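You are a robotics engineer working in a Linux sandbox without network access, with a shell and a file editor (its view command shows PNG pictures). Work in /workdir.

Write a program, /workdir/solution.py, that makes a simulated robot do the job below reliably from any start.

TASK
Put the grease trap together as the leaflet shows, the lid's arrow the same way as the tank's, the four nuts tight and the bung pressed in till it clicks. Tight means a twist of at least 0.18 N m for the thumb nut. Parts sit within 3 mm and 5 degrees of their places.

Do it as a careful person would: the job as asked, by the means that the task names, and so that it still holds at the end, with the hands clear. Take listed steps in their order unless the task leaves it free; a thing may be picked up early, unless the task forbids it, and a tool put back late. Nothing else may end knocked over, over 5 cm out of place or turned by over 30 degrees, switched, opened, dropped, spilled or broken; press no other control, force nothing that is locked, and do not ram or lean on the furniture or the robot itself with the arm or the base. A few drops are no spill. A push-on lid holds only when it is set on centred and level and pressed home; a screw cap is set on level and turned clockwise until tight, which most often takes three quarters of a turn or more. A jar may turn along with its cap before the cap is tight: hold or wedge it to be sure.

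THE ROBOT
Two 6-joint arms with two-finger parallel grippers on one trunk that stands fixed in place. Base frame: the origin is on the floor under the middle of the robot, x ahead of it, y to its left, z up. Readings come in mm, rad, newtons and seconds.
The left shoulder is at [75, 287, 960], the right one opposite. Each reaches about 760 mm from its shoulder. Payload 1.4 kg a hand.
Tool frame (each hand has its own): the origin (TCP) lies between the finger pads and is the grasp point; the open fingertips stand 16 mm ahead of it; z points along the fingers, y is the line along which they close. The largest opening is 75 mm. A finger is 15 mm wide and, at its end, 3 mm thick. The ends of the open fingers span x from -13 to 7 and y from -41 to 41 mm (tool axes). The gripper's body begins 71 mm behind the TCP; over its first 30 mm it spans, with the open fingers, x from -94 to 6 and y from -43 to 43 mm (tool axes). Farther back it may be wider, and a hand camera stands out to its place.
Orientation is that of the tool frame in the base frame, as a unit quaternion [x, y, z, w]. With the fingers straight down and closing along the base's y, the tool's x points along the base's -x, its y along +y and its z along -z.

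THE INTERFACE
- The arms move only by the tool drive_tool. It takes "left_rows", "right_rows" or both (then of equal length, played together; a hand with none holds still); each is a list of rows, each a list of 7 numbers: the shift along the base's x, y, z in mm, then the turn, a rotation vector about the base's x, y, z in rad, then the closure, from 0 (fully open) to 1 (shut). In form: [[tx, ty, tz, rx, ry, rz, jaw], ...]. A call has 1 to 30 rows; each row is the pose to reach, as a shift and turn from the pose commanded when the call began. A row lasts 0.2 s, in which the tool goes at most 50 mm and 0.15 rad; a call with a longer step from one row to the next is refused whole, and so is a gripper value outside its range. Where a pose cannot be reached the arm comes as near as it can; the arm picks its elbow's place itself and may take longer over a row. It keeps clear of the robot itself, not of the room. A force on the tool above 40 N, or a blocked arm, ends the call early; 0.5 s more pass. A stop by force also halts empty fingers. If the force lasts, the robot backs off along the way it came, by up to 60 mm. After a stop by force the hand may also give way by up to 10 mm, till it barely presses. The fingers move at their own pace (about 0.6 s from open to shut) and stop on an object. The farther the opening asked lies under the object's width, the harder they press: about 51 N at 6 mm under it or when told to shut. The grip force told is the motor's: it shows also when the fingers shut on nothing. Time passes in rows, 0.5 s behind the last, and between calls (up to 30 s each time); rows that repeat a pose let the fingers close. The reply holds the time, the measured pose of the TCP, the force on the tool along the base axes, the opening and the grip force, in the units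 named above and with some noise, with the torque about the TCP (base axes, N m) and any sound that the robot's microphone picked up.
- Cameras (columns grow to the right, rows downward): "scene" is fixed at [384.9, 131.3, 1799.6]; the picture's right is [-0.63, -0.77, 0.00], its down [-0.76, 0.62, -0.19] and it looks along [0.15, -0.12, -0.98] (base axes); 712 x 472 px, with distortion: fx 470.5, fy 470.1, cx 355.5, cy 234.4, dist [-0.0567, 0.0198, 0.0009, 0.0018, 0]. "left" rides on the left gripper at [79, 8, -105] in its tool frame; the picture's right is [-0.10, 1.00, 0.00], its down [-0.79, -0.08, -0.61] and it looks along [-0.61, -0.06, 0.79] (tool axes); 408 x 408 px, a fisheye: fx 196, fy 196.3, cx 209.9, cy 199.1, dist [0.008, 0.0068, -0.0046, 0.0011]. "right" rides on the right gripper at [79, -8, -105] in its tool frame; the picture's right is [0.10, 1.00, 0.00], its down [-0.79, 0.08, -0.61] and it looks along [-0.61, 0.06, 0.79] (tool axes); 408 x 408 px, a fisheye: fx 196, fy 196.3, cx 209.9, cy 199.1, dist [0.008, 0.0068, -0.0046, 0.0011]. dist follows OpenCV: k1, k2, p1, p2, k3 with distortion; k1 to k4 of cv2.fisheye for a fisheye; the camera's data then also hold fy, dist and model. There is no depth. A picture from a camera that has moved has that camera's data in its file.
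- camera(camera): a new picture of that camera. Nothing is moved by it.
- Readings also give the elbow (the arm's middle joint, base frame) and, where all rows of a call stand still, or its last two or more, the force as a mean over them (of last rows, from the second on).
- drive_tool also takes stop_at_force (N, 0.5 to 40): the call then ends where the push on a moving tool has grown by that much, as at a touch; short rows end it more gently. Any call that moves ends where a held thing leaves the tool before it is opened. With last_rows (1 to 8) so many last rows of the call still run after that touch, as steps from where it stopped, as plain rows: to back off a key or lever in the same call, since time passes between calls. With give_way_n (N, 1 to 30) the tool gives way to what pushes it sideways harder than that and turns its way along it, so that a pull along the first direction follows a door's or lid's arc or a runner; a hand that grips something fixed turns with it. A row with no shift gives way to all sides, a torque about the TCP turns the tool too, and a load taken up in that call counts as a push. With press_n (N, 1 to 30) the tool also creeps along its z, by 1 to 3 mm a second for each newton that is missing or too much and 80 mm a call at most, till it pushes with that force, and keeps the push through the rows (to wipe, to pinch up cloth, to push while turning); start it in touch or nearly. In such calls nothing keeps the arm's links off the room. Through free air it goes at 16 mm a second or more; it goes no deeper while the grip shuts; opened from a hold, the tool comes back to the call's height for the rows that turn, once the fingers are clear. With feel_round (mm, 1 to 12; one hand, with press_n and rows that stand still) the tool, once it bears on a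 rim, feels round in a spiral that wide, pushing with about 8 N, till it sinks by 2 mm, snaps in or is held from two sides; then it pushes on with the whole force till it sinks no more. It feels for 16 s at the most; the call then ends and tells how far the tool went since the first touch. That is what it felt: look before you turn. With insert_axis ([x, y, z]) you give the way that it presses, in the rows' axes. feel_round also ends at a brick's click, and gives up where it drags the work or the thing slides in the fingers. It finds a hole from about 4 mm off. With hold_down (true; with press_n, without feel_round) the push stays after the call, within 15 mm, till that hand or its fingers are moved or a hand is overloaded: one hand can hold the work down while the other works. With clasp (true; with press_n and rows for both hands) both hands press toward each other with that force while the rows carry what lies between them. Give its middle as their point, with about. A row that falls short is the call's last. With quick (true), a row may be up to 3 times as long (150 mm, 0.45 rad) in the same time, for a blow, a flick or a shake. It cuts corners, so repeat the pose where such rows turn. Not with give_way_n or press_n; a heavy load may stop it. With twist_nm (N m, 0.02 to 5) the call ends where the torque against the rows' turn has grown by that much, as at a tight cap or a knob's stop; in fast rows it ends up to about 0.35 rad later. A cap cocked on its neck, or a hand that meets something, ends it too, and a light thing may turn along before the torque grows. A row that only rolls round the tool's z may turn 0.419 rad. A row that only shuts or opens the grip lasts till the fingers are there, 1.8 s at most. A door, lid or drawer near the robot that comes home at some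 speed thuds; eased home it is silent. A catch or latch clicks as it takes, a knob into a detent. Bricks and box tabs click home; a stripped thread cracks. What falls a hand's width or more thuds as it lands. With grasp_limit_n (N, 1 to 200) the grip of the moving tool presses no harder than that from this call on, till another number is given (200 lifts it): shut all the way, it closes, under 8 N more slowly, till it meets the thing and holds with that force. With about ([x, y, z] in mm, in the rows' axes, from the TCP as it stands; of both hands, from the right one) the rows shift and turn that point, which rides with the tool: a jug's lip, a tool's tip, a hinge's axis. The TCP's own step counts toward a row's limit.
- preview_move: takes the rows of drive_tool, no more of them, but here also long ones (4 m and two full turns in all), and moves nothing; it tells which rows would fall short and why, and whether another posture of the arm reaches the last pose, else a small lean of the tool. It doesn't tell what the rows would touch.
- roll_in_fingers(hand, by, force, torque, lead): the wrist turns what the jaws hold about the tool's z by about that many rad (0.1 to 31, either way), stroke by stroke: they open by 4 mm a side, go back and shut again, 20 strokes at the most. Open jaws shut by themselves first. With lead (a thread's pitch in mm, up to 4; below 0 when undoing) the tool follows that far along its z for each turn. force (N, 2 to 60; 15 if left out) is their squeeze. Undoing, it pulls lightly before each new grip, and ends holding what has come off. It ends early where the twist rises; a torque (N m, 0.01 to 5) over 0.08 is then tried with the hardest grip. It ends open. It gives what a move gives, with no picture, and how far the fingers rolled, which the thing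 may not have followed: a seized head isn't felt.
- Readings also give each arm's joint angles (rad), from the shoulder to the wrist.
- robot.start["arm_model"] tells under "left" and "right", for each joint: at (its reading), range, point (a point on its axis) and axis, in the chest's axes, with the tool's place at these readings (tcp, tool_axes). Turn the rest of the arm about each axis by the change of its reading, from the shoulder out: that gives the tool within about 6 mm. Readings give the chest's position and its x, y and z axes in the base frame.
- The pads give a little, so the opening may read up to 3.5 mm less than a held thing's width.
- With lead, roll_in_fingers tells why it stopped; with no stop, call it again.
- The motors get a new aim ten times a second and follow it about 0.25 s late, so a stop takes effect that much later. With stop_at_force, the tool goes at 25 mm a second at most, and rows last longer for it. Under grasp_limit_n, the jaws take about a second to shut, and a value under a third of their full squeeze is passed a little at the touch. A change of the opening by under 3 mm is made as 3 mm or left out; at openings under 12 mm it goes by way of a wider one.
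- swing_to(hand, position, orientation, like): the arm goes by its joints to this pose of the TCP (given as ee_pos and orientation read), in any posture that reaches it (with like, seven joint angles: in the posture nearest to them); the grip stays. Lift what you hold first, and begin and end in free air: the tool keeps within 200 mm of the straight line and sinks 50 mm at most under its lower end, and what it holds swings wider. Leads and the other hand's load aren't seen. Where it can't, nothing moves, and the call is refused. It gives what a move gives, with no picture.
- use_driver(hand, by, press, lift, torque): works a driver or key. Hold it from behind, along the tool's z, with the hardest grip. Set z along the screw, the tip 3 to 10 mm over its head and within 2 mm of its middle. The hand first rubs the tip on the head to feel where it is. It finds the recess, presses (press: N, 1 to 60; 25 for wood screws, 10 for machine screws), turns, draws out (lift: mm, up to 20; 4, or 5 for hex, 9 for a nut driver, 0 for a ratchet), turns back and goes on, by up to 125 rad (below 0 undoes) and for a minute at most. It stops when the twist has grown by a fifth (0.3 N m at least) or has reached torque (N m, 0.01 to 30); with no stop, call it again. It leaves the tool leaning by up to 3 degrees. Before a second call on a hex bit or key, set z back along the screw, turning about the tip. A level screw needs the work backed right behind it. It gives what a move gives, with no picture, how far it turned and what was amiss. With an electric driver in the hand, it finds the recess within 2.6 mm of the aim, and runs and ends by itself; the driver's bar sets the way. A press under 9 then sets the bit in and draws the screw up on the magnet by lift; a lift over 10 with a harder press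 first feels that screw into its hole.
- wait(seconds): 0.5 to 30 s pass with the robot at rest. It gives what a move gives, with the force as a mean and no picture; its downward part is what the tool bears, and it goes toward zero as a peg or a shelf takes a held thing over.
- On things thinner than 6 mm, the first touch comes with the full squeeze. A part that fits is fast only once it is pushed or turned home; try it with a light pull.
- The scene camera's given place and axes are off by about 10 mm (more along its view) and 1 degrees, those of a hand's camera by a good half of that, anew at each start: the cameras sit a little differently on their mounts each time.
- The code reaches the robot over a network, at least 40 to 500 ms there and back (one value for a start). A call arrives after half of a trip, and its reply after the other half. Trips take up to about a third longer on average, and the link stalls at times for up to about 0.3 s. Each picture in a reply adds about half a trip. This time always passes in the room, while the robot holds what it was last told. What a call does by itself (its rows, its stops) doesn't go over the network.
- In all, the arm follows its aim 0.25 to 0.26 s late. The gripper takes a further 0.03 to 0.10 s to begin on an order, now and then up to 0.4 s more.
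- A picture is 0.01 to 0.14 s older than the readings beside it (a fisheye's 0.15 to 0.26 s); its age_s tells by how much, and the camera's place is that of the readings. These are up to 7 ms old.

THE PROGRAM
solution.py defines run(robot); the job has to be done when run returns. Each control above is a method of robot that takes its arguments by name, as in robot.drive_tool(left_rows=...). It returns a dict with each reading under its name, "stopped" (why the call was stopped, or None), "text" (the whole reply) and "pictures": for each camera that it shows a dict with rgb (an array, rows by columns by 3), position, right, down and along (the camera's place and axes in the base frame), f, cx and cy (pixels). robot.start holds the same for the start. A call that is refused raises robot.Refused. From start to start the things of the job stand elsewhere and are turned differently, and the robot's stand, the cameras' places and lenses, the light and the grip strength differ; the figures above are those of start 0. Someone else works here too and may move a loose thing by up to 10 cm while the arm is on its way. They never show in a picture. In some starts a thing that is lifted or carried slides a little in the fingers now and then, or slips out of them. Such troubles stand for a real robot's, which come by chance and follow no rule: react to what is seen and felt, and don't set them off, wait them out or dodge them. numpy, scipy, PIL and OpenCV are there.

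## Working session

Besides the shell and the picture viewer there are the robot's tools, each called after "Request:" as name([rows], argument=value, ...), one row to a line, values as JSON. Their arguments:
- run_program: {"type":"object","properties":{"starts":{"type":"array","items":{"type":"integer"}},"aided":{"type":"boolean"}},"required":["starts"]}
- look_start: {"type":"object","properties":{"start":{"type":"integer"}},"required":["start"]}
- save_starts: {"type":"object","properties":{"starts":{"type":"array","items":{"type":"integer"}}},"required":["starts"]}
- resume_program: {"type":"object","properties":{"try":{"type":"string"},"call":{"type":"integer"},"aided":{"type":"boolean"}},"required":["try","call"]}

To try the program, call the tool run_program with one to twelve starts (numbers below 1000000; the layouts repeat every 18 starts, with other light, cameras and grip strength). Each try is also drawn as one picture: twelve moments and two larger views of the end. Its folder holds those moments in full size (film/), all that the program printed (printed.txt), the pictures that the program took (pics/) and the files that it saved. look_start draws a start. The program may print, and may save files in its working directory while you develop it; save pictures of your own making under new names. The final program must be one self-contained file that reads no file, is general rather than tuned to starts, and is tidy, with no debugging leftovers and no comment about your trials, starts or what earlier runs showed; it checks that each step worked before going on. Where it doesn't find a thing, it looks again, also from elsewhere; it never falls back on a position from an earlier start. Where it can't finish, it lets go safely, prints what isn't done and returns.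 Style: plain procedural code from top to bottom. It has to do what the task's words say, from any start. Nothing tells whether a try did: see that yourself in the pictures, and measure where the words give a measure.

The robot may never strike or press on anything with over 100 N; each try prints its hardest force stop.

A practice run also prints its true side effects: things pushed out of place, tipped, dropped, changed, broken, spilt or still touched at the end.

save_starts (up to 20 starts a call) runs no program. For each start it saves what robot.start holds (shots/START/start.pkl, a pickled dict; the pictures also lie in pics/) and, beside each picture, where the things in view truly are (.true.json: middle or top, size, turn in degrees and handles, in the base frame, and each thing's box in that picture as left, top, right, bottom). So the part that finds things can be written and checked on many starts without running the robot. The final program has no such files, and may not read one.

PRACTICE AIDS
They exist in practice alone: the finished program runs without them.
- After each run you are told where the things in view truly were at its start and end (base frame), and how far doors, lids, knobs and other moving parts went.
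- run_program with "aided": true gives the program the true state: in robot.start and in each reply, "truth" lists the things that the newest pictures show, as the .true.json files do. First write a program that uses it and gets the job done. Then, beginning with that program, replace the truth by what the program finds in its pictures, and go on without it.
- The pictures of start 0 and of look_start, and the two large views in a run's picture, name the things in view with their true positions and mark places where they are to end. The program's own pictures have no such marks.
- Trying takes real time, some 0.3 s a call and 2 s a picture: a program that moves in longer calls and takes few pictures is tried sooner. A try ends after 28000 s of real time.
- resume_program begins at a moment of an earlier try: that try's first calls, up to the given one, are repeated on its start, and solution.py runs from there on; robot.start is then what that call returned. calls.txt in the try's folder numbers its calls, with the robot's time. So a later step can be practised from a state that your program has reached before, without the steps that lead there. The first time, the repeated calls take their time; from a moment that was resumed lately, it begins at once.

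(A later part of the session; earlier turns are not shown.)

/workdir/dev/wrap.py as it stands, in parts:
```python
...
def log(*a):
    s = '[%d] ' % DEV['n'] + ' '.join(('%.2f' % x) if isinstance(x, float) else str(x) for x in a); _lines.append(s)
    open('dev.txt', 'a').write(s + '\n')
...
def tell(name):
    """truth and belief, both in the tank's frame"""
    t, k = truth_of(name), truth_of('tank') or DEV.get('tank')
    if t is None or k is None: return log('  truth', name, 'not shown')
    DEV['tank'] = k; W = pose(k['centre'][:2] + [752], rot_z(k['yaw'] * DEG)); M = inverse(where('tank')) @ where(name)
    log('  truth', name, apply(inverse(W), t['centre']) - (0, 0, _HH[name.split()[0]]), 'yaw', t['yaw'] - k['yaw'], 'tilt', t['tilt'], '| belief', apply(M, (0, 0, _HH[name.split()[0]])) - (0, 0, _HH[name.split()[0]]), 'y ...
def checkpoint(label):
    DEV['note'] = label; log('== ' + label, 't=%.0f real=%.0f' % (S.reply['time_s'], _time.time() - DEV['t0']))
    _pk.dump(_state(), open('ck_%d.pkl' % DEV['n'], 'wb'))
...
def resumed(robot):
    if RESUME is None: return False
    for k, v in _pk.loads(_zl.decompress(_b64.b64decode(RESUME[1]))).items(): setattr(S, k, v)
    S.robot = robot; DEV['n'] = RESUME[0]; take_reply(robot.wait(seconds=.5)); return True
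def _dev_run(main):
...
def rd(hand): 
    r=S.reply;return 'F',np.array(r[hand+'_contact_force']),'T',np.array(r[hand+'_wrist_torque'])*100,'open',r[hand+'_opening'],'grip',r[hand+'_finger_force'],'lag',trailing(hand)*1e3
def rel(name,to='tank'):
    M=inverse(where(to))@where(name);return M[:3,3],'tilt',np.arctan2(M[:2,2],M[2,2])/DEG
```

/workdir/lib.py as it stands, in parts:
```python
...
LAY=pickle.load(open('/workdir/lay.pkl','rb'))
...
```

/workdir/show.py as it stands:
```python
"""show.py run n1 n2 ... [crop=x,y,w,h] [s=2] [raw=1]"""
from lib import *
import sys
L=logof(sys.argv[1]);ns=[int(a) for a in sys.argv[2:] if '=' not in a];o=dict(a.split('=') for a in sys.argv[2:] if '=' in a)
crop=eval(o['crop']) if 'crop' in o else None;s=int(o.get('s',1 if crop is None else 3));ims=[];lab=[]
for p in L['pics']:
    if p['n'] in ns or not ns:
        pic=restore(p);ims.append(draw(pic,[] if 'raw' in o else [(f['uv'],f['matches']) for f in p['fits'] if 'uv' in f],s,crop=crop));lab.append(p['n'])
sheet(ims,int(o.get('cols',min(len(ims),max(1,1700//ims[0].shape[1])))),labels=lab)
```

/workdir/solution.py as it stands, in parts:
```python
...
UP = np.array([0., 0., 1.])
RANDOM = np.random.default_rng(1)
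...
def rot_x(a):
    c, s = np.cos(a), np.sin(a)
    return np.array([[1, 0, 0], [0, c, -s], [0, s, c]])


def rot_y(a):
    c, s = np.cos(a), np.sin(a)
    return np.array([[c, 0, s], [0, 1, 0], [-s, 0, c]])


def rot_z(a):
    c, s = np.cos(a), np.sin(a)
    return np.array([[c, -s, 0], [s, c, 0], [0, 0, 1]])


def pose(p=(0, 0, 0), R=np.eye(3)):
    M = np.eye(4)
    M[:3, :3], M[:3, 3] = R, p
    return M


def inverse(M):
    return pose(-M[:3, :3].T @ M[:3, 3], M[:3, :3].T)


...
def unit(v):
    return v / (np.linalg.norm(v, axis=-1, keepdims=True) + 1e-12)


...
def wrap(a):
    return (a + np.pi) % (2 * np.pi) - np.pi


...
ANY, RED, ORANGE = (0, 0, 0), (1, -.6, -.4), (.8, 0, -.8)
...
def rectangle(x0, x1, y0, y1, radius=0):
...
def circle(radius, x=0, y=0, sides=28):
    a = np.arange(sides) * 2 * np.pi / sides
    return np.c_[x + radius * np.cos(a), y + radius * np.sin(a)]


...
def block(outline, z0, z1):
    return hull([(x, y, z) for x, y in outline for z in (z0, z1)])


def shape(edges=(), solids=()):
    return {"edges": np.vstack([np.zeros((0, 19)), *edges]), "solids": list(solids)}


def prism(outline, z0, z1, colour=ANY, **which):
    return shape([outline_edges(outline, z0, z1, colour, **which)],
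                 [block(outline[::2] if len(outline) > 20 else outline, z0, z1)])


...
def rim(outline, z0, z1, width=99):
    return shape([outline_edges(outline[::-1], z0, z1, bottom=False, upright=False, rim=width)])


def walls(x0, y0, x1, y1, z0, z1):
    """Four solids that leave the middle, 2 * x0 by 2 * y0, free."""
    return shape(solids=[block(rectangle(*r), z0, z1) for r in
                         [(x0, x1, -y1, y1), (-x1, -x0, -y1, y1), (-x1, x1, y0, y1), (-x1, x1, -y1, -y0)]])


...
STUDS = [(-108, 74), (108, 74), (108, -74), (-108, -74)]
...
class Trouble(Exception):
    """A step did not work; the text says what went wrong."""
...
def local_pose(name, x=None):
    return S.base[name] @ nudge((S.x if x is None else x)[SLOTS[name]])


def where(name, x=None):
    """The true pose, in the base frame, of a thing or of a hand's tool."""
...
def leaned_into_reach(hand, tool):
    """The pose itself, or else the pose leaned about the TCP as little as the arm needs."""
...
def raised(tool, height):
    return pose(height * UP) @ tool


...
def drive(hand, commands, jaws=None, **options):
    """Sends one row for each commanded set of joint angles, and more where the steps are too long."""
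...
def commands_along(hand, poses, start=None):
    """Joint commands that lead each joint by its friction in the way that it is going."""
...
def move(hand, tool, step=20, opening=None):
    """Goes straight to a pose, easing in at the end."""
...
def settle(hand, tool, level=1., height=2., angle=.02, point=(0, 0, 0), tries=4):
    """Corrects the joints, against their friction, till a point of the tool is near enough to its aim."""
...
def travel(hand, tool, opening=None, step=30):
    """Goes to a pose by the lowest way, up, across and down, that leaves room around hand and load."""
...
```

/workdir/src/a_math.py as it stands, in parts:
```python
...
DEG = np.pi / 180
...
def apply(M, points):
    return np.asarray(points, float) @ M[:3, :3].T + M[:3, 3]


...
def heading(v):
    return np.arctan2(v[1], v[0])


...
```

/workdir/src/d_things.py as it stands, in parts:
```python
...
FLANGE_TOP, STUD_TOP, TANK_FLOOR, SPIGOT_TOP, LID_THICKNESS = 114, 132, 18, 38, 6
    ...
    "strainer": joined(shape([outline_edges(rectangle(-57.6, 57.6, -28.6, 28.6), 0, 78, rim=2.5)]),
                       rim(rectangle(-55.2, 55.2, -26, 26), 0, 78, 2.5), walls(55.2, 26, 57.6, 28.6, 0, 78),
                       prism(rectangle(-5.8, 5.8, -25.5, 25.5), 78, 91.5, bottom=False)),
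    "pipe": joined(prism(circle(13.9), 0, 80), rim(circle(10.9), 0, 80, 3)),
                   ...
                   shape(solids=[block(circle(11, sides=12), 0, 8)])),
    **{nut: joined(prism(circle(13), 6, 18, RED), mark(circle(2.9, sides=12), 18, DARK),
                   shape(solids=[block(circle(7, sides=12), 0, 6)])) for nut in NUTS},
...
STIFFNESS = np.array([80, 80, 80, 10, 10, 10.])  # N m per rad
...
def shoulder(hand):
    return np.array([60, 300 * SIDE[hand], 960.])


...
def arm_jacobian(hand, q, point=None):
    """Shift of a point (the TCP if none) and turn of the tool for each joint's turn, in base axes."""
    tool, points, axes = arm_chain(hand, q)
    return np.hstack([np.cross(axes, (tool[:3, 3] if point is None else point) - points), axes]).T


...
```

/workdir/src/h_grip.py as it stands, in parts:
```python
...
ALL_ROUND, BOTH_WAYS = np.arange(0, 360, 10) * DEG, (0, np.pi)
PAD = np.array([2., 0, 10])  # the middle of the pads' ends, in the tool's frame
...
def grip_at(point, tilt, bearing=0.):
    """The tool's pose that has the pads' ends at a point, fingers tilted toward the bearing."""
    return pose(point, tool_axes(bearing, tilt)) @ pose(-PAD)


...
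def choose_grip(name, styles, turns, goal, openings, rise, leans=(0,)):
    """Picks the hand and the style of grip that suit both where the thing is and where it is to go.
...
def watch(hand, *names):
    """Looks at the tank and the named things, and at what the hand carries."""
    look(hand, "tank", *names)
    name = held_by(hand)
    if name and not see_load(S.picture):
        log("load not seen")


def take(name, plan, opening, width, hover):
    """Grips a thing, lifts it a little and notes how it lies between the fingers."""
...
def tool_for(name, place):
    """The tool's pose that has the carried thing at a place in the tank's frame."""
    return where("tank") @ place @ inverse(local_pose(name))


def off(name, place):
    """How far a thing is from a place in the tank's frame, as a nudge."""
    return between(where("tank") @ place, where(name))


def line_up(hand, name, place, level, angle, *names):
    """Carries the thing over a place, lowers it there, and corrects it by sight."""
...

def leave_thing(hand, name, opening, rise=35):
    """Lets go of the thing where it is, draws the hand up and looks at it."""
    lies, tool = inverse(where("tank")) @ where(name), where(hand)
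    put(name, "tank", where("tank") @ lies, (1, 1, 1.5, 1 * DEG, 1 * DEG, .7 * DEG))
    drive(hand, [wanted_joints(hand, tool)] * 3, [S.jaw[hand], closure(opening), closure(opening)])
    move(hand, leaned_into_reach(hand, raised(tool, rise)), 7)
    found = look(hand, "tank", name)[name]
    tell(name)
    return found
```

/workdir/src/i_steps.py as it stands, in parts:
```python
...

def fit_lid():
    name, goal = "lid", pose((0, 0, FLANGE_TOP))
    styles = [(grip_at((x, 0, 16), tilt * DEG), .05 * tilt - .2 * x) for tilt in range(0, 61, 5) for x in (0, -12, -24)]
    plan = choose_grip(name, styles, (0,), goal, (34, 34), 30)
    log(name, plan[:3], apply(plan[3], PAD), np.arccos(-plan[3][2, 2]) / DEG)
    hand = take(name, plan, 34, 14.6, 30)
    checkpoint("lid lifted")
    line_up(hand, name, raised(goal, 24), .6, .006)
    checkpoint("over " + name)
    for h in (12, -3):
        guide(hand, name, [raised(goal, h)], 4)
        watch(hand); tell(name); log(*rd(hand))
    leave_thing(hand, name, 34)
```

```bash
cd /workdir && grep -v "tank None\| load lid.* moved 0" runs/019_start11/dev.txt | cut -c1-200
```

```text
[185]   truth lid [  2.7  32.9 144. ] yaw 0.00 tilt 0 | belief [  0.8  32.3 145.7] yaw -0.1 tilt 0.4
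[191] ----- 0 0 0 [ -3.   -9.3 -17.  -10.7]
[193] depths [ 6.8  0.3 -9.  -2.5] [ -0.5   1.2 133.1] tilt [-1.7  3.6] lag [  2.3  15.4 -14.3   5.9  -5.1  -8.6]
[193]   truth lid [  1.1   1.9 132. ] yaw 0.00 tilt 4 | belief [ -1.    2.2 133. ] yaw 0.3 tilt 4.0
[195] depths [11.3  8.6 -2.9 -0.3] [ -1.6  -0.3 127.8] tilt [-0.7  4.5] lag [ 1.4 13.  -0.5 26.1 -5.2 -0. ]
[195]   truth lid [ -0.9   1.1 126. ] yaw 0.00 tilt 5 | belief [ -1.8   1.  127.8] yaw 0.1 tilt 4.5
[197] depths [10.4 13.8  7.3  3.9] [ -0.8   0.1 123.2] tilt [0.9 2.5] lag [ -0.4  16.   -4.1 -17.3   8.6 -11.8]
[197]   truth lid [  1.1   0.9 122. ] yaw 0.00 tilt 3 | belief [ -0.5   0.8 123.1] yaw 0.0 tilt 2.7
[199] depths [12.8 16.2  9.2  5.9] [ -1.6   0.1 121. ] tilt [0.9 2.7] lag [ -3.4  15.1 -11.9 -17.6  20.9 -19.6]
[199]   truth lid [  1.1   0.9 120. ] yaw 0.00 tilt 3 | belief [ -1.3   0.9 120.9] yaw 0.0 tilt 2.8
[199] t 36.60
[201]   truth lid [  2.    0.9 142. ] yaw 0.00 tilt 0 | belief [  0.8   1.1 143.7] yaw 0.1 tilt 0.2
[203]   truth lid [  2.7  31.9 144. ] yaw 0.00 tilt 0 | belief [  0.6  32.  145.4] yaw -0.2 tilt 0.5
[209] ----- 1 1 0.60 [ -4.4 -11.  -17.6 -11. ]
[211] depths [  5.2  -1.4 -11.   -4.3] [ -0.6   1.7 134.9] tilt [-1.8  3.7] lag [  4.   19.6 -13.5   7.6   9.6  -2. ]
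[211]   truth lid [  1.1   1.9 133. ] yaw 1.00 tilt 4 | belief [ -1.1   2.7 134.9] yaw 0.9 tilt 4.1
[213] depths [13.7 12.6  1.   2.1] [ -2.2  -0.5 124.6] tilt [-0.3  4.5] lag [  1.3 -10.8  12.2  32.8   2.   10.8]
[213]   truth lid [ -0.9   1.1 123. ] yaw 0.00 tilt 5 | belief [ -2.3   0.8 124.6] yaw 0.1 tilt 4.5
[215] depths [11.7 16.5 10.   5.1] [ -2.1   0.5 121.2] tilt [1.3 2.6] lag [ -0.2  16.1 -13.7 -19.    6.9  -3.5]
[215]   truth lid [  1.1   0.9 120. ] yaw 0.00 tilt 3 | belief [ -1.8   1.2 121.2] yaw 0.2 tilt 2.9
[215] t 30.30
[217]   truth lid [  1.1   0.9 143. ] yaw 0.00 tilt 0 | belief [  0.1   0.7 145. ] yaw 0.2 tilt 0.4
[219]   truth lid [  1.7  33.  144. ] yaw 0.00 tilt 1 | belief [ -0.   32.4 144.7] yaw -0.0 tilt 0.6
[222] ----- -1 1 -0.60 [ -5.4 -11.7 -19.3 -13.1]
[224] depths [ -1.9  -8.9 -16.3  -9.3] [ -0.6   2.1 141.1] tilt [-1.8  2.9] lag [  4.    6.5  19.6  -3.5 -28.6   6. ]
[224]   truth lid [  0.2   4.  139. ] yaw 0.00 tilt 3 | belief [ -1.1   2.9 141.1] yaw -0.6 tilt 3.4
[226] depths [ -1.9  -9.2 -15.3  -7.9] [ -1.3   4.4 140.6] tilt [-1.9  2.4] lag [-0.2  3.4 14.7 20.1 -6.4  9.6]
[226]   truth lid [ -0.7   5.  139. ] yaw 0.00 tilt 3 | belief [ -1.8   5.1 140.6] yaw -0.6 tilt 3.0
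[228] depths [ -1.2  -8.2 -15.1  -8. ] [ -1.5   2.1 140.1] tilt [-1.9  2.7] lag [  4.7  16.1  -0.7   7.3 -30.8   7.3]
[228]   truth lid [ -0.8   3.  139. ] yaw 0.00 tilt 3 | belief [ -2.1   2.9 140.1] yaw -0.6 tilt 3.3
[230] depths [ -1.4  -8.9 -16.3  -8.8] [ -0.7   1.7 140.9] tilt [-1.9  2.9] lag [  3.3   1.2  19.5   0.8 -25.1  17.2]
[230]   truth lid [  0.2   3.  139. ] yaw -1.00 tilt 3 | belief [ -1.3   2.5 140.8] yaw -1.0 tilt 3.5
[232] depths [ -1.2  -8.1 -14.6  -7.8] [ -1.4   3.2 139.9] tilt [-1.8  2.6] lag [  5.   13.7   5.3   4.5 -23.9   9.8]
[232]   truth lid [ -0.8   4.  138. ] yaw -1.00 tilt 3 | belief [ -1.9   3.9 139.9] yaw -0.7 tilt 3.1
[234] depths [ -1.   -9.7 -16.4  -7.7] [  3.    0.7 140.7] tilt [-2.3  2.7] lag [ -2.5  30.6 -12.3   8.  -14.5  -0.6]
[234]   truth lid [  3.1   1.8 140. ] yaw -1.00 tilt 3 | belief [  2.4   1.5 140.7] yaw -1.3 tilt 3.5
[236] depths [  4.3  -2.5 -12.5  -5.8] [ -0.2  -1.9 136.1] tilt [-1.7  3.9] lag [ 1.2 -3.5 13.4  9.7 -5.8  8.3]
[236]   truth lid [  0.   0. 135.] yaw 0.00 tilt 4 | belief [ -0.6  -0.8 136.1] yaw -0.4 tilt 4.3
[238] depths [11.   7.6 -4.3 -0.9] [ -3.    0.4 128.7] tilt [-0.9  4.6] lag [  0.2  21.8 -14.6  28.3   6.7  -9.1]
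[238]   truth lid [ -0.9   1.1 127. ] yaw 0.00 tilt 5 | belief [ -3.3   1.7 128.6] yaw 0.1 tilt 4.7
[238] t 62.00
[240]   truth lid [  1.1   0.9 140. ] yaw 0.00 tilt 0 | belief [  0.1   0.9 142.3] yaw 0.1 tilt 0.2
[242]   truth lid [  2.8  33.9 144. ] yaw 0.00 tilt 0 | belief [  0.8  32.9 145.2] yaw -0.1 tilt 0.4
[247] ----- 0 -1.50 0 [ -5.9 -12.7 -19.9 -13. ]
[249] depths [ 4.8 -0.1 -8.8 -4. ] [  1.   -1.8 134. ] tilt [-1.3  3.4] lag [-3.9  9.5 -0.2 12.6  3.7 -1.3]
[249]   truth lid [  0.1   1.  133. ] yaw 0.00 tilt 4 | belief [  0.6  -0.9 134. ] yaw -0.0 tilt 3.6
[251] depths [ 9.4  6.6 -4.  -1.2] [ -2.2  -0.3 129.3] tilt [-0.8  4.1] lag [-2.3 18.1 -5.1 21.4  8.6 -0.5]
[251]   truth lid [ -0.9   1.1 128. ] yaw 0.00 tilt 4 | belief [ -2.4   0.8 129.2] yaw 0.3 tilt 4.2
[253] depths [12.1 16.1 10.1  6.1] [ -0.4  -1.1 120.9] tilt [1.1 2.3] lag [ 0.8 13.7 -6.9 -4.  -2.1 -3.7]
[253]   truth lid [  1.1   0.9 120. ] yaw 0.00 tilt 3 | belief [ -0.1  -0.4 120.9] yaw -0.3 tilt 2.6
[253] t 29.10
[255]   truth lid [  2.    0.9 144. ] yaw 0.00 tilt 0 | belief [  0.5   0.8 145.8] yaw 0.0 tilt 0.3
[257]   truth lid [  2.7  31.9 144. ] yaw 0.00 tilt 0 | belief [  1.2  31.9 145. ] yaw -0.1 tilt 0.7
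[260] ----- -1 -1 1.00 [ -5.7 -11.4 -19.2 -13.4]
[262] depths [ 5.9 -1.5 -9.7 -2.4] [  0.7  -0.5 133.9] tilt [-2.   3.2] lag [  3.4  18.8 -16.2  13.6 -12.6   9.8]
[262]   truth lid [  1.1   0.9 133. ] yaw 1.00 tilt 3 | belief [  0.2   0.4 133.9] yaw 0.5 tilt 3.7
[264] depths [14.5 11.9  0.8  3.4] [ -2.4  -1.3 124.3] tilt [-0.7  4.3] lag [-3.9 -0.1 11.7 48.9 21.1 16.1]
[264]   truth lid [ -0.9   1.1 123. ] yaw 0.00 tilt 4 | belief [ -2.6  -0.1 124.3] yaw 0.3 tilt 4.3
[266] depths [12.4 16.1 11.1  7.4] [ -1.1  -0.5 120.3] tilt [1.  1.9] lag [-2.5 -6.2 10.  25.5  7.6  0.9]
[266]   truth lid [  0.   0. 119.] yaw 0.00 tilt 2 | belief [ -0.8   0.  120.2] yaw 0.0 tilt 2.2
[266] t 27.00
[268]   truth lid [  2.    0.9 145. ] yaw 0.00 tilt 0 | belief [  1.    0.4 146.7] yaw 0.2 tilt 0.3
[268] end real=195
```

```bash
cd /workdir && sed -n 1,6p runs/019_start11/dev.txt | cut -c1-200; python3 show.py 019_start11 185 193 s=2
```

```text
[185]   see left tank None [0. 0. 0. 0. 0. 0.]
[185]   load lid 301 0.61 moved 0.13 [-0.1 -0.   0.  -0.  -0.   0.1]
[185]   truth lid [  2.7  32.9 144. ] yaw 0.00 tilt 0 | belief [  0.8  32.3 145.7] yaw -0.1 tilt 0.4
[187]   see left tank None [0. 0. 0. 0. 0. 0.]
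[187]   load lid 301 0.75 moved 0.13 [ 0.1 -0.1 -0.1  0.  -0.1  0. ]
[191] ----- 0 0 0 [ -3.   -9.3 -17.  -10.7]
```

View /workdir/v/a.png

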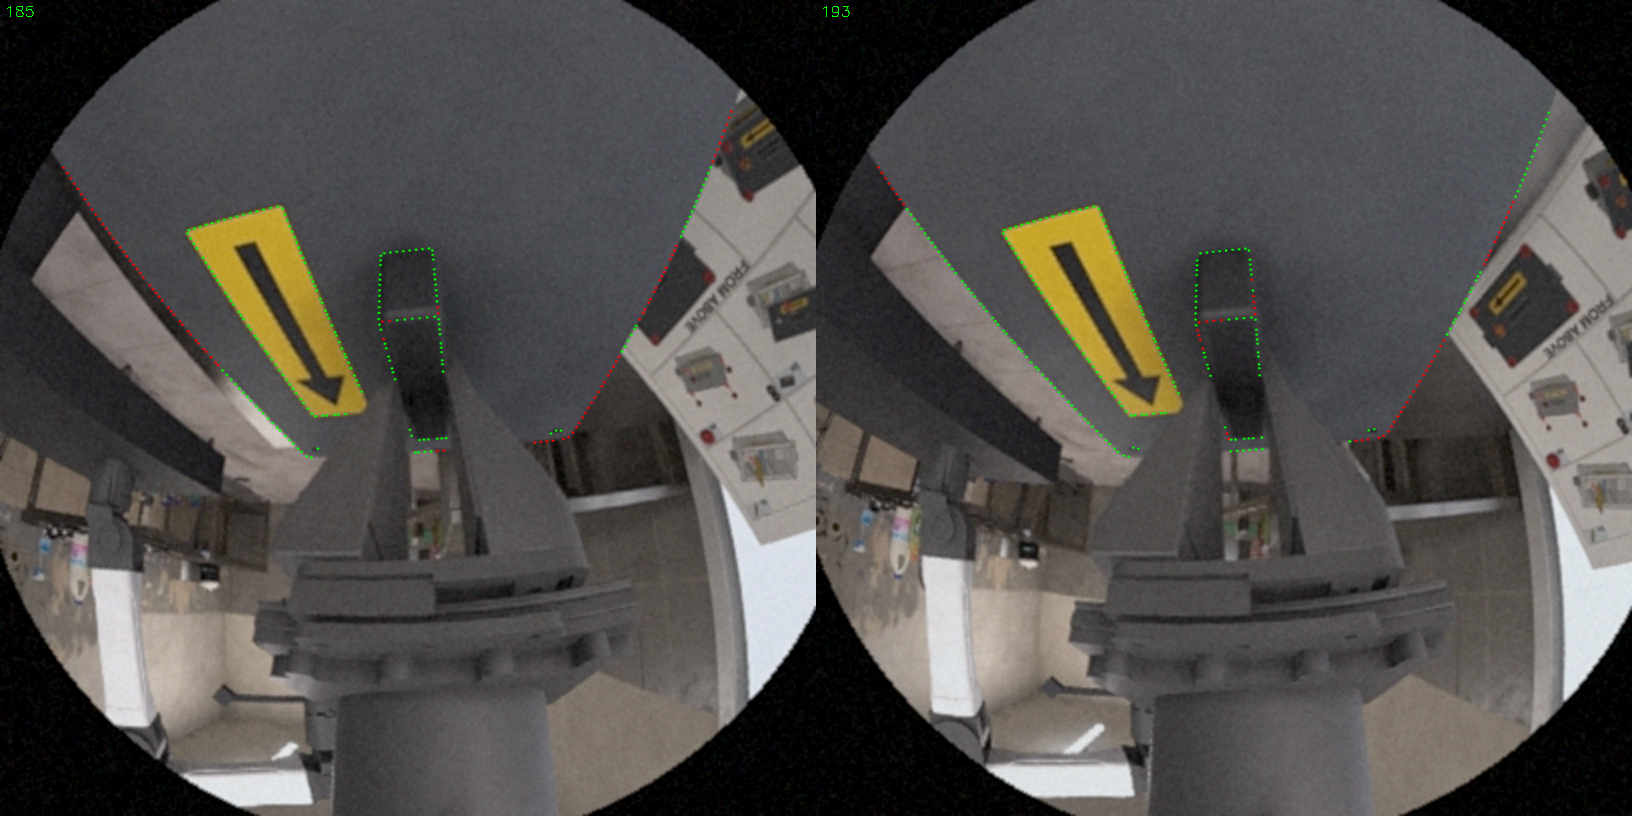

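```bash
cd /workdir
cat s14.py s16.py; python3 - <<'EOF'
from lib import *
np.set_printoptions(precision=0,suppress=True,linewidth=200)
for n in range(18):
    T=LAY[n];print(n,T[:2,3],round(heading(T[:3,0])/DEG),'L',np.array([np.linalg.norm((apply(T,(x,y,0))-shoulder('left'))[:2]) for x,y in STUDS]),'R',np.array([np.linalg.norm((apply(T,(x,y,0))-shoulder('right'))[:2]) for x,y in STUDS]))
EOF
```

```text
from lib import *
def nut_grip(bearing,tilt,gap=4):
    R=tool_axes(bearing,tilt)
    return pose((0,0,gap+4.8*np.cos(tilt)+5.4*np.sin(tilt)),R)@pose((-2,0,-10))
pts=np.vstack([fingers_at(28),fingers_at(38),BODY_POINTS])
def span(ok,b):
    best=(0,0,0);i=0
    while i<len(ok):
        j=i
        while j<len(ok) and ok[j]: j+=1
        if j-i>best[0]: best=(j-i,b[i],b[j-1])
        i=j+1
    return best
for n in (0,5,6,9,11,1,2,3,14,10):
    ideal(n);W=where('tank');put('lid','tank',W@pose((0,0,114)))
    print('start',n)
    for k,(u,v) in enumerate(STUDS):
        hand=min(HANDS,key=lambda h:np.linalg.norm(apply(W,(u,v,0))-shoulder(h)));p=apply(W,(u,v,120));b0=heading(p-shoulder(hand));row=[]
        for others in (0,):
            scene=obstacles(*NUTS)
            for t in (0,10,20,30,35,40,45,50,55):
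                b=np.arange(-110,111,5)
                ok=[]
                for x in b:
                    T=pose(p)@nut_grip(b0+x*DEG,t*DEG)
                    ok.append(min(reach_margin(hand,T),reach_margin(hand,raised(T,20)))>0 and distance(apply(T,pts[pts[:,2]<0]),scene)>6)
                c,lo,hi=span(ok,b);row.append('%d:%d..%d'%(t,lo,hi) if c else '')
        print('  ',(u,v),hand,'r=%d'%np.hypot(*(p-shoulder(hand))[:2]),*row)
    for nut in NUTS:
        for hand in HANDS:
            p=where(nut)[:3,3];b0=heading(p-shoulder(hand));row=[];scene=obstacles(nut)
            for t in (0,10,20,30,35,40,45,50,55):
                b=np.arange(-110,111,5);ok=[]
                for x in b:
                    T=pose(p)@nut_grip(b0+x*DEG,t*DEG)
                    ok.append(min(reach_margin(hand,T),reach_margin(hand,raised(T,20)))>0 and distance(apply(T,pts[pts[:,2]<0]),scene)>6)
                c,lo,hi=span(ok,b);row.append('%d:%d..%d'%(t,lo,hi) if c else '')
            if any(row): print('    ',nut,hand,*row)
exec(open('s15.py').read().split('for n in (0,6')[0])
def swung(W,d,e,c=100):
    p=np.array([-108,-74,0.]);e=W[:3,:3]@unit(np.array(e,float))
    for i in range(int(d)):
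        r=W[:3,:3]@p;t=np.cross(UP,r);A=np.eye(3)+np.outer(t,t)/c**2;f=np.linalg.solve(A,e)
        W=pose(W[:3,3]+f,rot_z(t@f/c**2)@W[:3,:3])
    return W
for n in (0,6,5):
  for d,e in((0,(0,-1,0)),(45,(.3,-1,0)),(60,(.3,-1,0)),(60,(0,-1,0)),(70,(.5,-1,0))):
    ideal(n);W0=where('tank');W=swung(W0,d,e);put('tank','board',W)
    print('start',n,d,e,between(W0,W)[[0,1,5]]*[1,1,57.3],'studs r',[round(min(np.hypot(*(apply(W,(u,v,0))-shoulder(h))[:2]) for h in HANDS)) for u,v in STUDS],'body-nut',min(distance(apply(where(k),SHAPES[k]['edges'][:,:3])+(0,0,1),{'tank':inverse(W)}) for k in NUTS).round())
    report('strainer',[(grip_at((0,0,86),t*DEG),t*.05,(t,)) for t in range(0,56,5)],(0,np.pi),pose((-73,0,17),rot_z(90*DEG)),66,105,55)
    report('lid',[(grip_at((x,0,16),t*DEG),t*.05+abs(x)*.1,(t,x)) for t in range(0,66,5) for x in (0,-12,-24)],(0,np.pi),pose((0,0,114)),34,30)
0 [565. -80.] -93 L [646. 755. 644. 513.] R [668. 583. 441. 548.]
1 [463. 373.] -46 L [431. 533. 428. 292.] R [888. 837. 690. 751.]
2 [470. 382.] -41 L [431. 544. 445. 296.] R [892. 858. 710. 751.]
3 [480. 370.] -51 L [456. 546. 435. 313.] R [899. 835. 690. 766.]
4 [446. 362.] -46 L [411. 515. 413. 272.] R [871. 818. 671. 735.]
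5 [561. -44.] -90 L [622. 731. 622. 488.] R [681. 594. 452. 561.]
6 [584. -67.] -95 L [663. 760. 643. 525.] R [693. 600. 460. 576.]
7 [451. 395.] -43 L [425. 526. 421. 286.] R [899. 853. 706. 761.]
8 [491. 412.] -50 L [483. 562. 444. 339.] R [940. 877. 732. 807.]
9 [569. -61.] -93 L [642. 746. 633. 506.] R [681. 591. 450. 563.]
10 [462. 369.] -41 L [418. 535. 439. 285.] R [877. 843. 695. 736.]
11 [445. -15.] -87 L [497. 626. 531. 371.] R [602. 499. 361. 495.]
12 [466. 373.] -50 L [443. 533. 423. 300.] R [894. 831. 685. 761.]
13 [452. 374.] -43 L [416. 524. 424. 279.] R [880. 837. 689. 742.]
14 [472. 393.] -37 L [429. 550. 455. 298.] R [897. 876. 728. 753.]
15 [451. 365.] -46 L [417. 521. 418. 278.] R [876. 823. 676. 740.]
16 [489. 391.] -48 L [467. 560. 448. 325.] R [918. 863. 717. 782.]
17 [450. 365.] -42 L [407. 522. 425. 273.] R [870. 830. 683. 730.]
```

```bash
cd /workdir && python3 s14.py 2>&1 | head -70
```

```text
start 0
   (-108, 74) left r=646        50:-25..10 55:-35..5
   (108, 74) right r=583     35:-30..30 40:-40..40 45:-50..50 50:0..55 55:5..55
   (108, -74) right r=440 0:-110..-30 10:-110..110 20:-105..105 30:-95..95 35:-90..90 40:-90..90 45:-85..85 50:-85..85 55:-80..80
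   (-108, -74) left r=512   20:-50..50 30:-65..65 35:-70..70 40:-70..70 45:-75..75 50:-75..75 55:-75..75
     nut 1 left 0:-110..-55 10:-110..-50 20:-100..-50 30:-10..55 35:-95..100 40:-95..95 45:-95..95 50:-90..90 
     nut 1 right  10:-15..55 20:5..55 30:-90..-25 35:-90..55 40:-85..55 45:-85..55 50:-85..25 
     nut 2 left 0:-75..-50 10:-80..-45 20:-70..-45 30:15..60 35:-65..100 40:-65..95 45:-65..95 50:-60..90 
     nut 2 right 0:40..65 10:30..60 20:40..60 30:-65..-20 35:-100..60 40:-95..60 45:-95..60 50:-90..35 
     nut 3 left  10:-60..-40 20:-60..-40 30:20..65 35:-60..85 40:-60..85 45:-60..85 50:-30..80 
     nut 3 right 0:50..70 10:50..70 20:45..65 30:-60..-15 35:-100..40 40:-95..40 45:-95..40 50:-90..40 
     nut 4 left    30:-55..-20 35:-55..65 40:-55..70 45:-55..70 50:-25..70 
     nut 4 right 0:55..80 10:55..80 20:-110..-110 30:-50..-5 35:-100..45 40:-95..45 45:-90..45 50:-90..30 
start 5
   (-108, 74) left r=621      40:-5..5 45:-30..30 50:-40..10 55:-45..5
   (108, 74) right r=593     35:-15..15 40:-35..35 45:-45..45 50:0..50 55:5..55
   (108, -74) right r=451 0:-110..-55 10:-110..110 20:-100..100 30:-90..90 35:-90..90 40:-85..85 45:-85..85 50:-85..85 55:-80..80
   (-108, -74) left r=487 0:-110..-105  20:-80..80 30:-80..80 35:-80..80 40:-80..80 45:-80..80 50:-80..80 55:-80..80
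     nut 1 left 0:-110..-55 10:-110..-50 20:-95..-50 30:-10..55 35:-95..100 40:-95..95 45:-95..95 50:-90..90 
     nut 1 right   20:5..55 30:-85..-25 35:-85..55 40:-80..55 45:-80..55 50:-80..25 
     nut 2 left 0:-75..-45 10:-80..-45 20:-70..-40 30:15..60 35:-65..100 40:-65..95 45:-60..95 50:-60..90 
     nut 2 right 0:40..65 10:30..60 20:40..60 30:-65..-20 35:-100..60 40:-95..60 45:-95..60 50:-90..30 
     nut 3 left 0:-65..-55 10:-60..-40 20:-60..-35 30:20..65 35:-60..100 40:-60..95 45:-55..90 50:-30..90 
     nut 3 right 0:50..70 10:45..70 20:45..65 30:-60..-15 35:-100..40 40:-95..40 45:-95..40 50:-90..35 
     nut 4 left   20:-55..-30 30:25..70 35:-55..75 40:-55..75 45:-50..75 50:-25..75 
     nut 4 right 0:55..80 10:55..80 20:-110..-110 30:-50..-10 35:-100..45 40:-95..45 45:-90..45 50:-90..30 
start 6
   (-108, 74) left r=662        50:-10..5 55:-30..0
   (108, 74) right r=600      40:-30..30 45:-40..40 50:0..50 55:5..55
   (108, -74) right r=460 0:-110..-65 10:-110..110 20:-95..95 30:-90..90 35:-85..85 40:-85..85 45:-85..85 50:-80..80 55:-80..80
   (-108, -74) left r=524   20:-20..20 30:-60..60 35:-65..65 40:-70..70 45:-70..70 50:-70..70 55:-70..70
     nut 1 left 0:-110..-60 10:-110..-60 20:-105..-55 30:-15..50 35:-100..100 40:-95..95 45:-95..95 50:-90..90 
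     nut 1 right   20:5..55 30:-75..-25 35:-75..55 40:-75..55 45:-75..50 50:-75..25 
     nut 2 left 0:-80..-55 10:-85..-50 20:-75..-50 30:10..55 35:-70..100 40:-70..95 45:-70..95 50:-65..90 
     nut 2 right 0:60..65 10:30..60 20:35..55 30:-65..-20 35:-95..60 40:-95..55 45:-90..55 50:-90..30 
     nut 3 left  10:-65..-45 20:-65..-45 30:15..60 35:-65..85 40:-65..85 45:-65..85 50:-35..80 
     nut 3 right 0:45..70 10:45..65 20:40..65 30:-60..-15 35:-100..40 40:-95..40 45:-95..40 50:-90..35 
     nut 4 left    30:20..60 35:-60..65 40:-60..70 45:-60..70 50:-30..70 
     nut 4 right 0:55..80 10:50..80  30:-55..-10 35:-100..45 40:-95..45 45:-95..45 50:-90..25 
start 9
   (-108, 74) left r=642       45:-10..10 50:-30..5 55:-40..0
   (108, 74) right r=591     35:-20..20 40:-35..35 45:-45..45 50:0..50 55:5..55
   (108, -74) right r=450 0:-110..-50 10:-110..110 20:-100..100 30:-90..90 35:-90..90 40:-85..85 45:-85..85 50:-85..85 55:-80..80
   (-108, -74) left r=506   20:-55..55 30:-70..70 35:-75..75 40:-75..75 45:-75..75 50:-75..75 55:-75..75
     nut 1 left 0:-110..-55 10:-110..-55 20:-100..-50 30:-10..50 35:-100..100 40:-95..95 45:-95..95 50:-90..90 
     nut 1 right   20:5..55 30:-80..-25 35:-80..55 40:-80..55 45:-80..50 50:-80..25 
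     nut 2 left 0:-80..-50 10:-85..-50 20:-75..-45 30:15..55 35:-65..100 40:-65..95 45:-65..95 50:-65..90 
     nut 2 right 0:40..65 10:30..60 20:35..60 30:-65..-20 35:-100..60 40:-95..60 45:-95..55 50:-90..30 
     nut 3 left  10:-65..-45 20:-60..-40 30:20..65 35:-60..90 40:-60..90 45:-60..85 50:-35..85 
     nut 3 right 0:45..70 10:45..65 20:45..65 30:-60..-15 35:-100..40 40:-95..40 45:-95..40 50:-90..35 
     nut 4 left   20:-50..-35 30:25..65 35:-55..70 40:-55..70 45:-55..75 50:-30..75 
     nut 4 right 0:55..80 10:50..80 20:-110..-110 30:-55..-10 35:-100..45 40:-95..45 45:-90..45 50:-90..30 
start 11
   (-108, 74) left r=496   20:-70..70 30:-75..75 35:-80..80 40:-80..80 45:-80..70 50:-75..15 55:-75..10
   (108, 74) right r=498   20:-70..70 30:-75..75 35:-75..75 40:-80..80 45:-60..80 50:-5..75 55:0..75
   (108, -74) right r=361 0:-110..110 10:-110..110 20:-110..110 30:-100..100 35:-100..100 40:-95..95 45:-90..90 50:-85..85 55:-85..85
   (-108, -74) left r=371 0:-110..110 10:-110..110 20:-110..110 30:-100..100 35:-100..100 40:-95..95 45:-90..90 50:-90..90 55:-85..85
     nut 1 left 0:-110..-40 10:-110..-40 20:-85..-35 30:5..65 35:-85..95 40:-90..90 45:-90..90 50:-85..-20 
     nut 1 right 0:-5..50 10:-25..45 20:-5..45 30:-100..-35 35:-100..45 40:-95..45 45:-95..45 50:-90..15 
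     nut 2 left 0:-65..-35 10:-70..-35 20:-60..-30 30:30..75 35:-50..100 40:-50..95 45:-50..90 50:-50..85 
     nut 2 right 0:30..55 10:20..50 20:30..50 30:-75..-30 35:-100..50 40:-95..50 45:-95..50 50:-90..20 
     nut 3 left 0:-50..-30 10:-50..-25 20:-45..-25 30:35..80 35:-45..100 40:-45..95 45:-45..90 50:-20..90 
     nut 3 right 0:40..60 10:35..55 20:35..55 30:-70..-25 35:-100..30 40:-95..30 45:-90..30 50:-85..25 
     nut 4 left 0:-35..-25 10:-45..-25 20:-40..-20 30:40..80 35:-40..100 40:-40..95 45:-40..95 50:-15..90 
     nut 4 right 0:45..70 10:45..70  30:-60..-20 35:-95..35 40:-95..35 45:-90..35 50:-85..20 
start 1
   (-108, 74) left r=431 0:-110..110 10:-110..110 20:-105..105 30:-95..95 35:-90..90 40:-90..90 45:-85..55 50:-85..0 55:-85..-5
   (108, 74) left r=533    30:-55..55 35:-60..60 40:-65..65 45:0..65 50:-70..-40 55:60..70
   (108, -74) left r=428 0:-110..110 10:-110..110 20:-110..110 30:-95..95 35:-95..95 40:-90..90 45:-50..90 50:-50..85 55:-20..85
   (-108, -74) left r=292 0:-110..110 10:-110..110 20:-105..105 30:-100..100 35:-95..95 40:-90..90 45:-85..85 50:-85..85 55:-80..80
```

```bash
cd /workdir && cat > build.py <<'EOF'
"""build.py final | build.py dev/x.py [run call]"""
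import sys,glob,base64,zlib
src=''.join(open(f).read() for f in sorted(glob.glob('/workdir/src/[a-z]_*.py')))
if sys.argv[1]=='final':
    src=''.join(l for l in src.splitlines(True) if not l.rstrip().endswith('#dev'))
else:
    src+=open('/workdir/dev/wrap.py').read()+open(sys.argv[1]).read()
    if len(sys.argv)>2:
        d=glob.glob('/workdir/runs/%s*'%sys.argv[2])[0];print(d)
        src+='\nRESUME=(%d,%r)\n'%(int(sys.argv[3]),base64.b64encode(zlib.compress(open(d+'/ck_%s.pkl'%sys.argv[3],'rb').read())).decode())
    src+='\nrun=_dev_run(run)\n'
open('/workdir/solution.py','w').write(src);compile(src,'s','exec')
EOF
python3 - <<'EOF'
import re
s=open('src/h_grip.py').read()
s=s.replace('''def leave_thing(''','''def pressing(hand, poses, forces, spots):
    """Joint commands that follow the poses and push at a spot of each with a force (N)."""
    return [q + arm_jacobian(hand, q, spot)[:3].T @ force / 1000 / STIFFNESS
            for q, force, spot in zip(commands_along(hand, poses), forces, spots)]


def jiggle(hand, name, place, spot, force, size, turn=0., rows=28):
    """Presses a spot of the carried thing down and rubs it to and fro about its place, to find a hole."""
    tool, at = tool_for(name, place), apply(where("tank") @ place, spot)
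    t = np.arange(1, rows + 1)
    fade, angle = np.minimum(1, (rows - t) / 3), RANDOM.uniform(0, 7) + .27 * t
    shifts = np.c_[np.cos(angle), np.sin(angle), 0 * t] * (size * fade * np.sin(t * np.pi / 4))[:, None]
    poses = [pose(at + shift, rot_z(yaw)) @ pose(-at) @ tool for shift, yaw in zip(shifts, turn * fade * np.sin(.6 * t))]
    ways = unit(np.diff(shifts, axis=0, prepend=0))
    drive(hand, pressing(hand, poses, force * (.3 * ways - UP), at + shifts))


def leave_thing(''')
open('src/h_grip.py','w').write(s)
s=open('src/i_steps.py').read()
s=s[:s.index('def fit_lid')]+'''def stud_depths():
    """How far each stud has entered the lid."""
    return STUD_TOP - apply(inverse(where("tank")) @ where("lid"), np.c_[STUDS, np.zeros(4)])[:, 2]


def thread_lid(hand):
    """Works the slanted lid onto one stud, then onto its neighbour, then onto the other two."""
    def slanted(spot, pitch, roll):
        return pose(np.add(spot, STUD_TOP * UP), rot_y(pitch * DEG) @ rot_x(roll * DEG)) @ pose(np.negative(spot))

    stages = [((*STUDS[0], 0), -1.5, -3, 2, 0), ((*STUDS[1], 0), -1.5, -4, 2, .005), ((0, -74, 0), 0, -2.5, 3, .005)]
    place = raised(slanted(*stages[0][:3]), 4)
    move(hand, tool_for("lid", place), 7)
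    watch(hand)
    settle(hand, tool_for("lid", place), .8, 2, .012, apply(local_pose("lid"), stages[0][0]))
    failures = [0, 0, 0]
    while max(failures) < 7:
        depth = stud_depths()
        log("depths", depth, *rel("lid"))  #dev
        if depth.min() > 3.5:
            return
        k = 0 if depth[0] < 3 else 1 if depth[1] < 3 else 2
        spot, pitch, roll, force, turn = stages[k]
        stray = pose(np.r_[RANDOM.normal(0, 1, 2) * min(failures[k], 1), 0])
        jiggle(hand, "lid", stray @ slanted(spot, pitch, roll), spot, force, 2.5 + .4 * failures[k], turn)
        failures[k] += 1
        watch(hand)
    raise Trouble("the lid does not go over the studs")


def fit_lid():
    name, goal = "lid", pose((0, 0, FLANGE_TOP))
    styles = [(grip_at((x, 0, 16), tilt * DEG), .05 * tilt - .2 * x) for tilt in range(0, 61, 5) for x in (0, -12, -24)]
    plan = choose_grip(name, styles, (0,), goal, (34, 34), 30)
    log(name, plan[:3], apply(plan[3], PAD), np.arccos(-plan[3][2, 2]) / DEG)
    hand = take(name, plan, 34, 14.6, 30)
    checkpoint("lid lifted")
    seat_lid(hand)


def seat_lid(hand):
    name, goal = "lid", pose((0, 0, FLANGE_TOP))
    travel(hand, leaned_into_reach(hand, tool_for(name, pose((0, -65, STUD_TOP + 14)))))
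    watch(hand); tell(name)
    move(hand, leaned_into_reach(hand, tool_for(name, pose((0, 0, STUD_TOP + 14)))), 10)
    thread_lid(hand)
    for _ in range(3):
        jiggle(hand, name, goal, (0, 0, 0), 4, 1, rows=10)
        watch(hand); tell(name); log(stud_depths())
        if stud_depths().min() > 15.5:
            break
    leave_thing(hand, name, 34)
'''
open('src/i_steps.py','w').write(s)
s=open('src/d_things.py').read()
s=s.replace('prism(circle(13), 6, 18, RED)','prism(circle(13.35), 6, 18, RED)')
s=s.replace('''rim(rectangle(-55.2, 55.2, -26, 26), 0, 78, 2.5), walls(55.2, 26, 57.6, 28.6, 0, 78),''','''rim(rectangle(-55.2, 55.2, -26, 26), 0, 78, 2.5),
                       shape(solids=[block(rectangle(-57.6, 57.6, -28.6, 28.6), 0, 78)]),''')
open('src/d_things.py','w').write(s)
EOF
cat > dev/n3.py <<'EOF'
def nut_grip(bearing,tilt,gap=4):
    return grip_at((0,0,gap+4.8*np.cos(tilt)+5.4*np.sin(tilt)),tilt,bearing)
def run(robot):
    resumed(robot); hand='left'
    seat_lid(hand); checkpoint('done lid')
    name='nut 1';stud=pose((*STUDS[0],STUD_TOP))
    styles=[(nut_grip(0,t*DEG),t*.05) for t in range(0,51,5)]
    plan=choose_grip(name,styles,ALL_ROUND,raised(stud,-7),(42,42),25)
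    log(name, plan[:3], apply(plan[3], PAD), np.arccos(-plan[3][2, 2]) / DEG)
    hand=take(name,plan,42,27,25)
    line_up(hand,name,raised(stud,4),.6,.02,'lid');checkpoint('over stud')
    for k in range(6):
        jiggle(hand,name,raised(stud,-1),(0,0,0),1.5,2+.4*k,rows=20);watch(hand,'lid');tell(name);log(off(name,stud),*rd(hand))
        if off(name,stud)[2]<-3.5: break
    checkpoint('on stud')
    leave_thing(hand,name,42,20)
    checkpoint('left nut')
EOF
python3 build.py dev/n3.py 016_start11 174
```

```text
/workdir/runs/016_start11
```

Request:
resume_program(try="016_start11", call=174, aided=true)

```text
start 11: the program ran to its end; ended at 348 s after 49 calls; force stops 0; side effects: none; picture: runs/020_start11/film.png
truly, at the start (base frame, mm): grease trap tank middle [445.0, -15.0, 818.0], turned -87.0 degrees; perforated screen middle [486.0, -303.0, 797.0], turned -87.0 degrees; arched baffle middle [480.0, -204.0, 798.0], turned -87.0 degrees; low weir middle [483.0, -254.0, 788.0], turned -87.0 degrees; crumb strainer middle [341.0, -237.0, 798.0], turned 3.0 degrees; outlet pipe middle [347.0, -346.0, 792.0], turned -87.0 degrees; trap lid middle [388.0, 244.0, 768.0], turned 3.0 degrees; thumb nut middle [291.0, 101.0, 761.0], turned -87.0 degrees; thumb nut middle [295.0, 41.0, 761.0], turned -87.0 degrees; thumb nut middle [298.0, -19.0, 761.0], turned -87.0 degrees; thumb nut middle [302.0, -79.0, 761.0], turned -87.0 degrees; inspection bung middle [305.0, -139.0, 765.0], turned -87.0 degrees; white parts board middle [403.0, -18.0, 754.0], turned -87.0 degrees
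truly, at the end (base frame, mm): grease trap tank middle [445.0, -15.0, 818.0], turned -87.0 degrees; trap lid middle [446.0, -16.0, 881.0], turned -87.0 degrees; thumb nut middle [513.0, 97.0, 886.0], turned -106.0 degrees; thumb nut middle [295.0, 41.0, 761.0], turned -87.0 degrees; thumb nut middle [298.0, -19.0, 761.0], turned -87.0 degrees; thumb nut middle [302.0, -79.0, 761.0], turned -87.0 degrees; inspection bung middle [305.0, -139.0, 765.0], turned -87.0 degrees; white parts board middle [403.0, -18.0, 754.0], turned -87.0 degrees; grease trap leaflet middle [767.0, 1.0, 873.0], turned -97.0 degrees; tart middle [516.0, 433.0, 754.0], turned 147.0 degrees; tart middle [516.0, 516.0, 754.0], turned 90.0 degrees; tart middle [600.0, 432.0, 754.0], turned -99.0 degrees; tart middle [684.0, 433.0, 754.0], turned 15.0 degrees; pizza box left front ear middle [481.0, 664.0, 741.0], turned to -0.0 degrees (shut 90.0, open 0.0); tart middle [600.0, 515.0, 754.0], turned -156.0 degrees; baking tray middle [600.0, 474.0, 744.0], turned 90.0 degrees
truly, parts that move: pizza box left front ear turns from 90 (shut) to 0 (open) degrees: -0 at the start, -0 to -0 on the way, -0 at the end
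```

```bash
cd /workdir && grep -v "None \[\| load .* moved 0" runs/020_start11/dev.txt | cut -c1-200
```

```text
[177]   see left tank True 105 0.90 [ 1.   1.   1.1  0.2 -0.2  0.1]
[177]   load lid 304 0.72 moved 5.08 [ 0.6 -0.4 -5.6 -0.3 -1.1  0.2]
[177]   truth lid [  1.6 -65.2 140. ] yaw 0.00 tilt 1 | belief [  1.8 -66.5 140.7] yaw 0.0 tilt 1.4
[184] depths [ -4.8 -10.8 -18.3 -12.3] [ -1.    1.2 143.6] tilt [-1.6  2.9]
[186] depths [ 4.9  0.  -9.4 -4.5] [ -1.8   0.5 134.2] tilt [-1.3  3.6]
[188] depths [10.8  8.2 -3.6 -0.9] [ -3.   -0.1 128.4] tilt [-0.7  4.6]
[190] depths [11.5 17.  10.2  4.6] [ -2.7  -0.1 121.2] tilt [1.5 2.6]
[192]   see left tank True 11 0.83 [-0.5  0.3 -0.2  0.   0.   0.1]
[192]   truth lid [  1.1   0.9 113. ] yaw 0.00 tilt 0 | belief [ -0.1  -0.2 114. ] yaw -0.0 tilt 0.1
[192] [17.8 18.2 18.1 17.7]
[195]   see left tank True 12 0.85 [-0.6  0.1 -0.2  0.   0.1  0. ]
[195]   see left lid True 322 0.82 [ 0.7  0.5 -0.2  0.4 -0.  -0.2]
[195]   truth lid [  1.1   0.9 113. ] yaw 0.00 tilt 0 | belief [  0.4  -0.  113.9] yaw -0.2 tilt 0.4
[195] == done lid t=302 real=163
[195] nut 1 (np.float64(19.81431582190414), 'right', 0) [ 0.   0.  11.2] 50.00
[198]   see right board True 117 0.87 [-1.1 -2.1 -0.5 -0.3  0.3  0.2]
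[198]   see right tank True 124 0.71 [ 2.7 -0.8  0.6  0.  -0.2 -0.1]
[198]   see right nut 1 True 55 0.89 [ 0.2  0.9  0.3 -0.   0.   0. ]
[198]   truth nut 1 [-123.9 -147.7    0. ] yaw 0.00 tilt 0 | belief [-125.  -146.8   -0.2] yaw 0.2 tilt 0.1
[200]   see right board True 111 0.86 [ 0.4 -0.7 -0.6 -0.1  0.  -0. ]
[200]   see right tank True 116 0.73 [ 1.  -0.4  0.1 -0.  -0.1 -0.1]
[200]   see right nut 1 True 54 0.85 [-0.1  0.6  0.3  0.   0.  -0.1]
[200]   truth nut 1 [-123.9 -147.7    0. ] yaw 0.00 tilt 0 | belief [-124.9 -146.4   -0.1] yaw 0.1 tilt 0.1
[202]   see right board True 53 0.81 [ 0.7 -0.6 -1.2 -0.1 -0.1 -0. ]
[202]   see right tank True 86 0.75 [ 0.7 -0.2  0.4  0.  -0.1 -0.1]
[202]   see right nut 1 True 36 0.56 [-0.   0.   0.5 -0.   0.  -0. ]
[202]   truth nut 1 [-123.9 -147.7    0. ] yaw 0.00 tilt 0 | belief [-124.9 -146.5    0.1] yaw 0.1 tilt 0.1
[207]   see right board True 53 0.87 [ 0.2 -0.3 -0.4 -0.   0.  -0. ]
[207]   see right tank True 89 0.71 [ 0.3  0.1  0.2  0.  -0.1 -0.1]
[207]   see right nut 1 True 36 0.59 [-0.3 -0.2  0.2 -0.   0.  -0. ]
[207] lies [ 1.5  0.1 -0.   0.2  0.3  0.2]
[208] shut F [ 1.  -0.7  0.4] T [-1.  3.  2.] open 26.90 grip 56.30 lag [  5.9 -12.7  -4.9 -12.4   6.3   4.2]
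[209] lifted F [-0.2 -1.5 -1.6] T [ 8. -3. -1.] open 26.90 grip 55.90 lag [ -0.4 -16.2  -8.6   9.2   1.2   0. ]
[210]   see right board True 107 0.85 [-0.5  0.4  0.4  0.1  0.1  0. ]
[210]   see right tank True 122 0.79 [ 2.2 -0.3 -0.4 -0.1 -0.2 -0.2]
[210]   see right nut 1 True 24 0.83 [-0.1  0.1  0.2 -0.1 -0.   0. ]
[210]   truth nut 1 [-125.8 -146.6   28. ] yaw 0.00 tilt 0 | belief [-127.6 -145.7   29.1] yaw 20.4 tilt 0.2
[212]   see right tank True 13 0.79 [-0.4  0.2  0.2  0.   0.   0. ]
[212]   see right lid True 181 0.60 [ 0.5  1.8 -0.7  0.2  0.3  0.4]
[214]   see right tank True 11 0.77 [-0.3 -0.2 -0.  -0.   0.   0. ]
[214]   see right lid True 131 0.62 [-0.7 -0.1  0.2  0.2  0.1  0.1]
[214]   truth nut 1 [-105.2   74.6  134. ] yaw -20.00 tilt 0 | belief [-105.7   74.3  134.6] yaw -0.2 tilt 0.1
[218]   see right tank True 12 0.85 [-0.2 -0.   0.1  0.   0.   0. ]
[218]   see right lid False 133 0.51 [0. 0. 0. 0. 0. 0.]
[218]   truth nut 1 [-108.2   74.8  136. ] yaw -20.00 tilt 0 | belief [-107.9   74.4  137. ] yaw -0.2 tilt 0.2
[218] == over stud t=338 real=184
[220]   see right lid False 109 0.51 [0. 0. 0. 0. 0. 0.]
[220] load not seen
[220]   truth nut 1 [-108.3   73.8  125. ] yaw -19.00 tilt 0 | belief [-107.8   73.6  125.7] yaw 0.6 tilt 0.1
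[220] [ 0.2 -0.4 -6.3 -0.  -0.   0. ] F [-7.1 -5.4 -0.8] T [ 12. -26.   1.] open 26.90 grip 56.20 lag [  0.9  17.3 -18.5  32.7   1.6   6.6]
[220] == on stud t=343 real=191
[223]   see right nut 1 True 55 0.88 [-0.1  0.2  0.2 -0.  -0.1 -0. ]
[223]   truth nut 1 [-108.3   73.8  125. ] yaw -19.00 tilt 0 | belief [-107.9   73.7  125.9] yaw 0.5 tilt 0.3
[223] == left nut t=347 real=193
[223] end real=193
```

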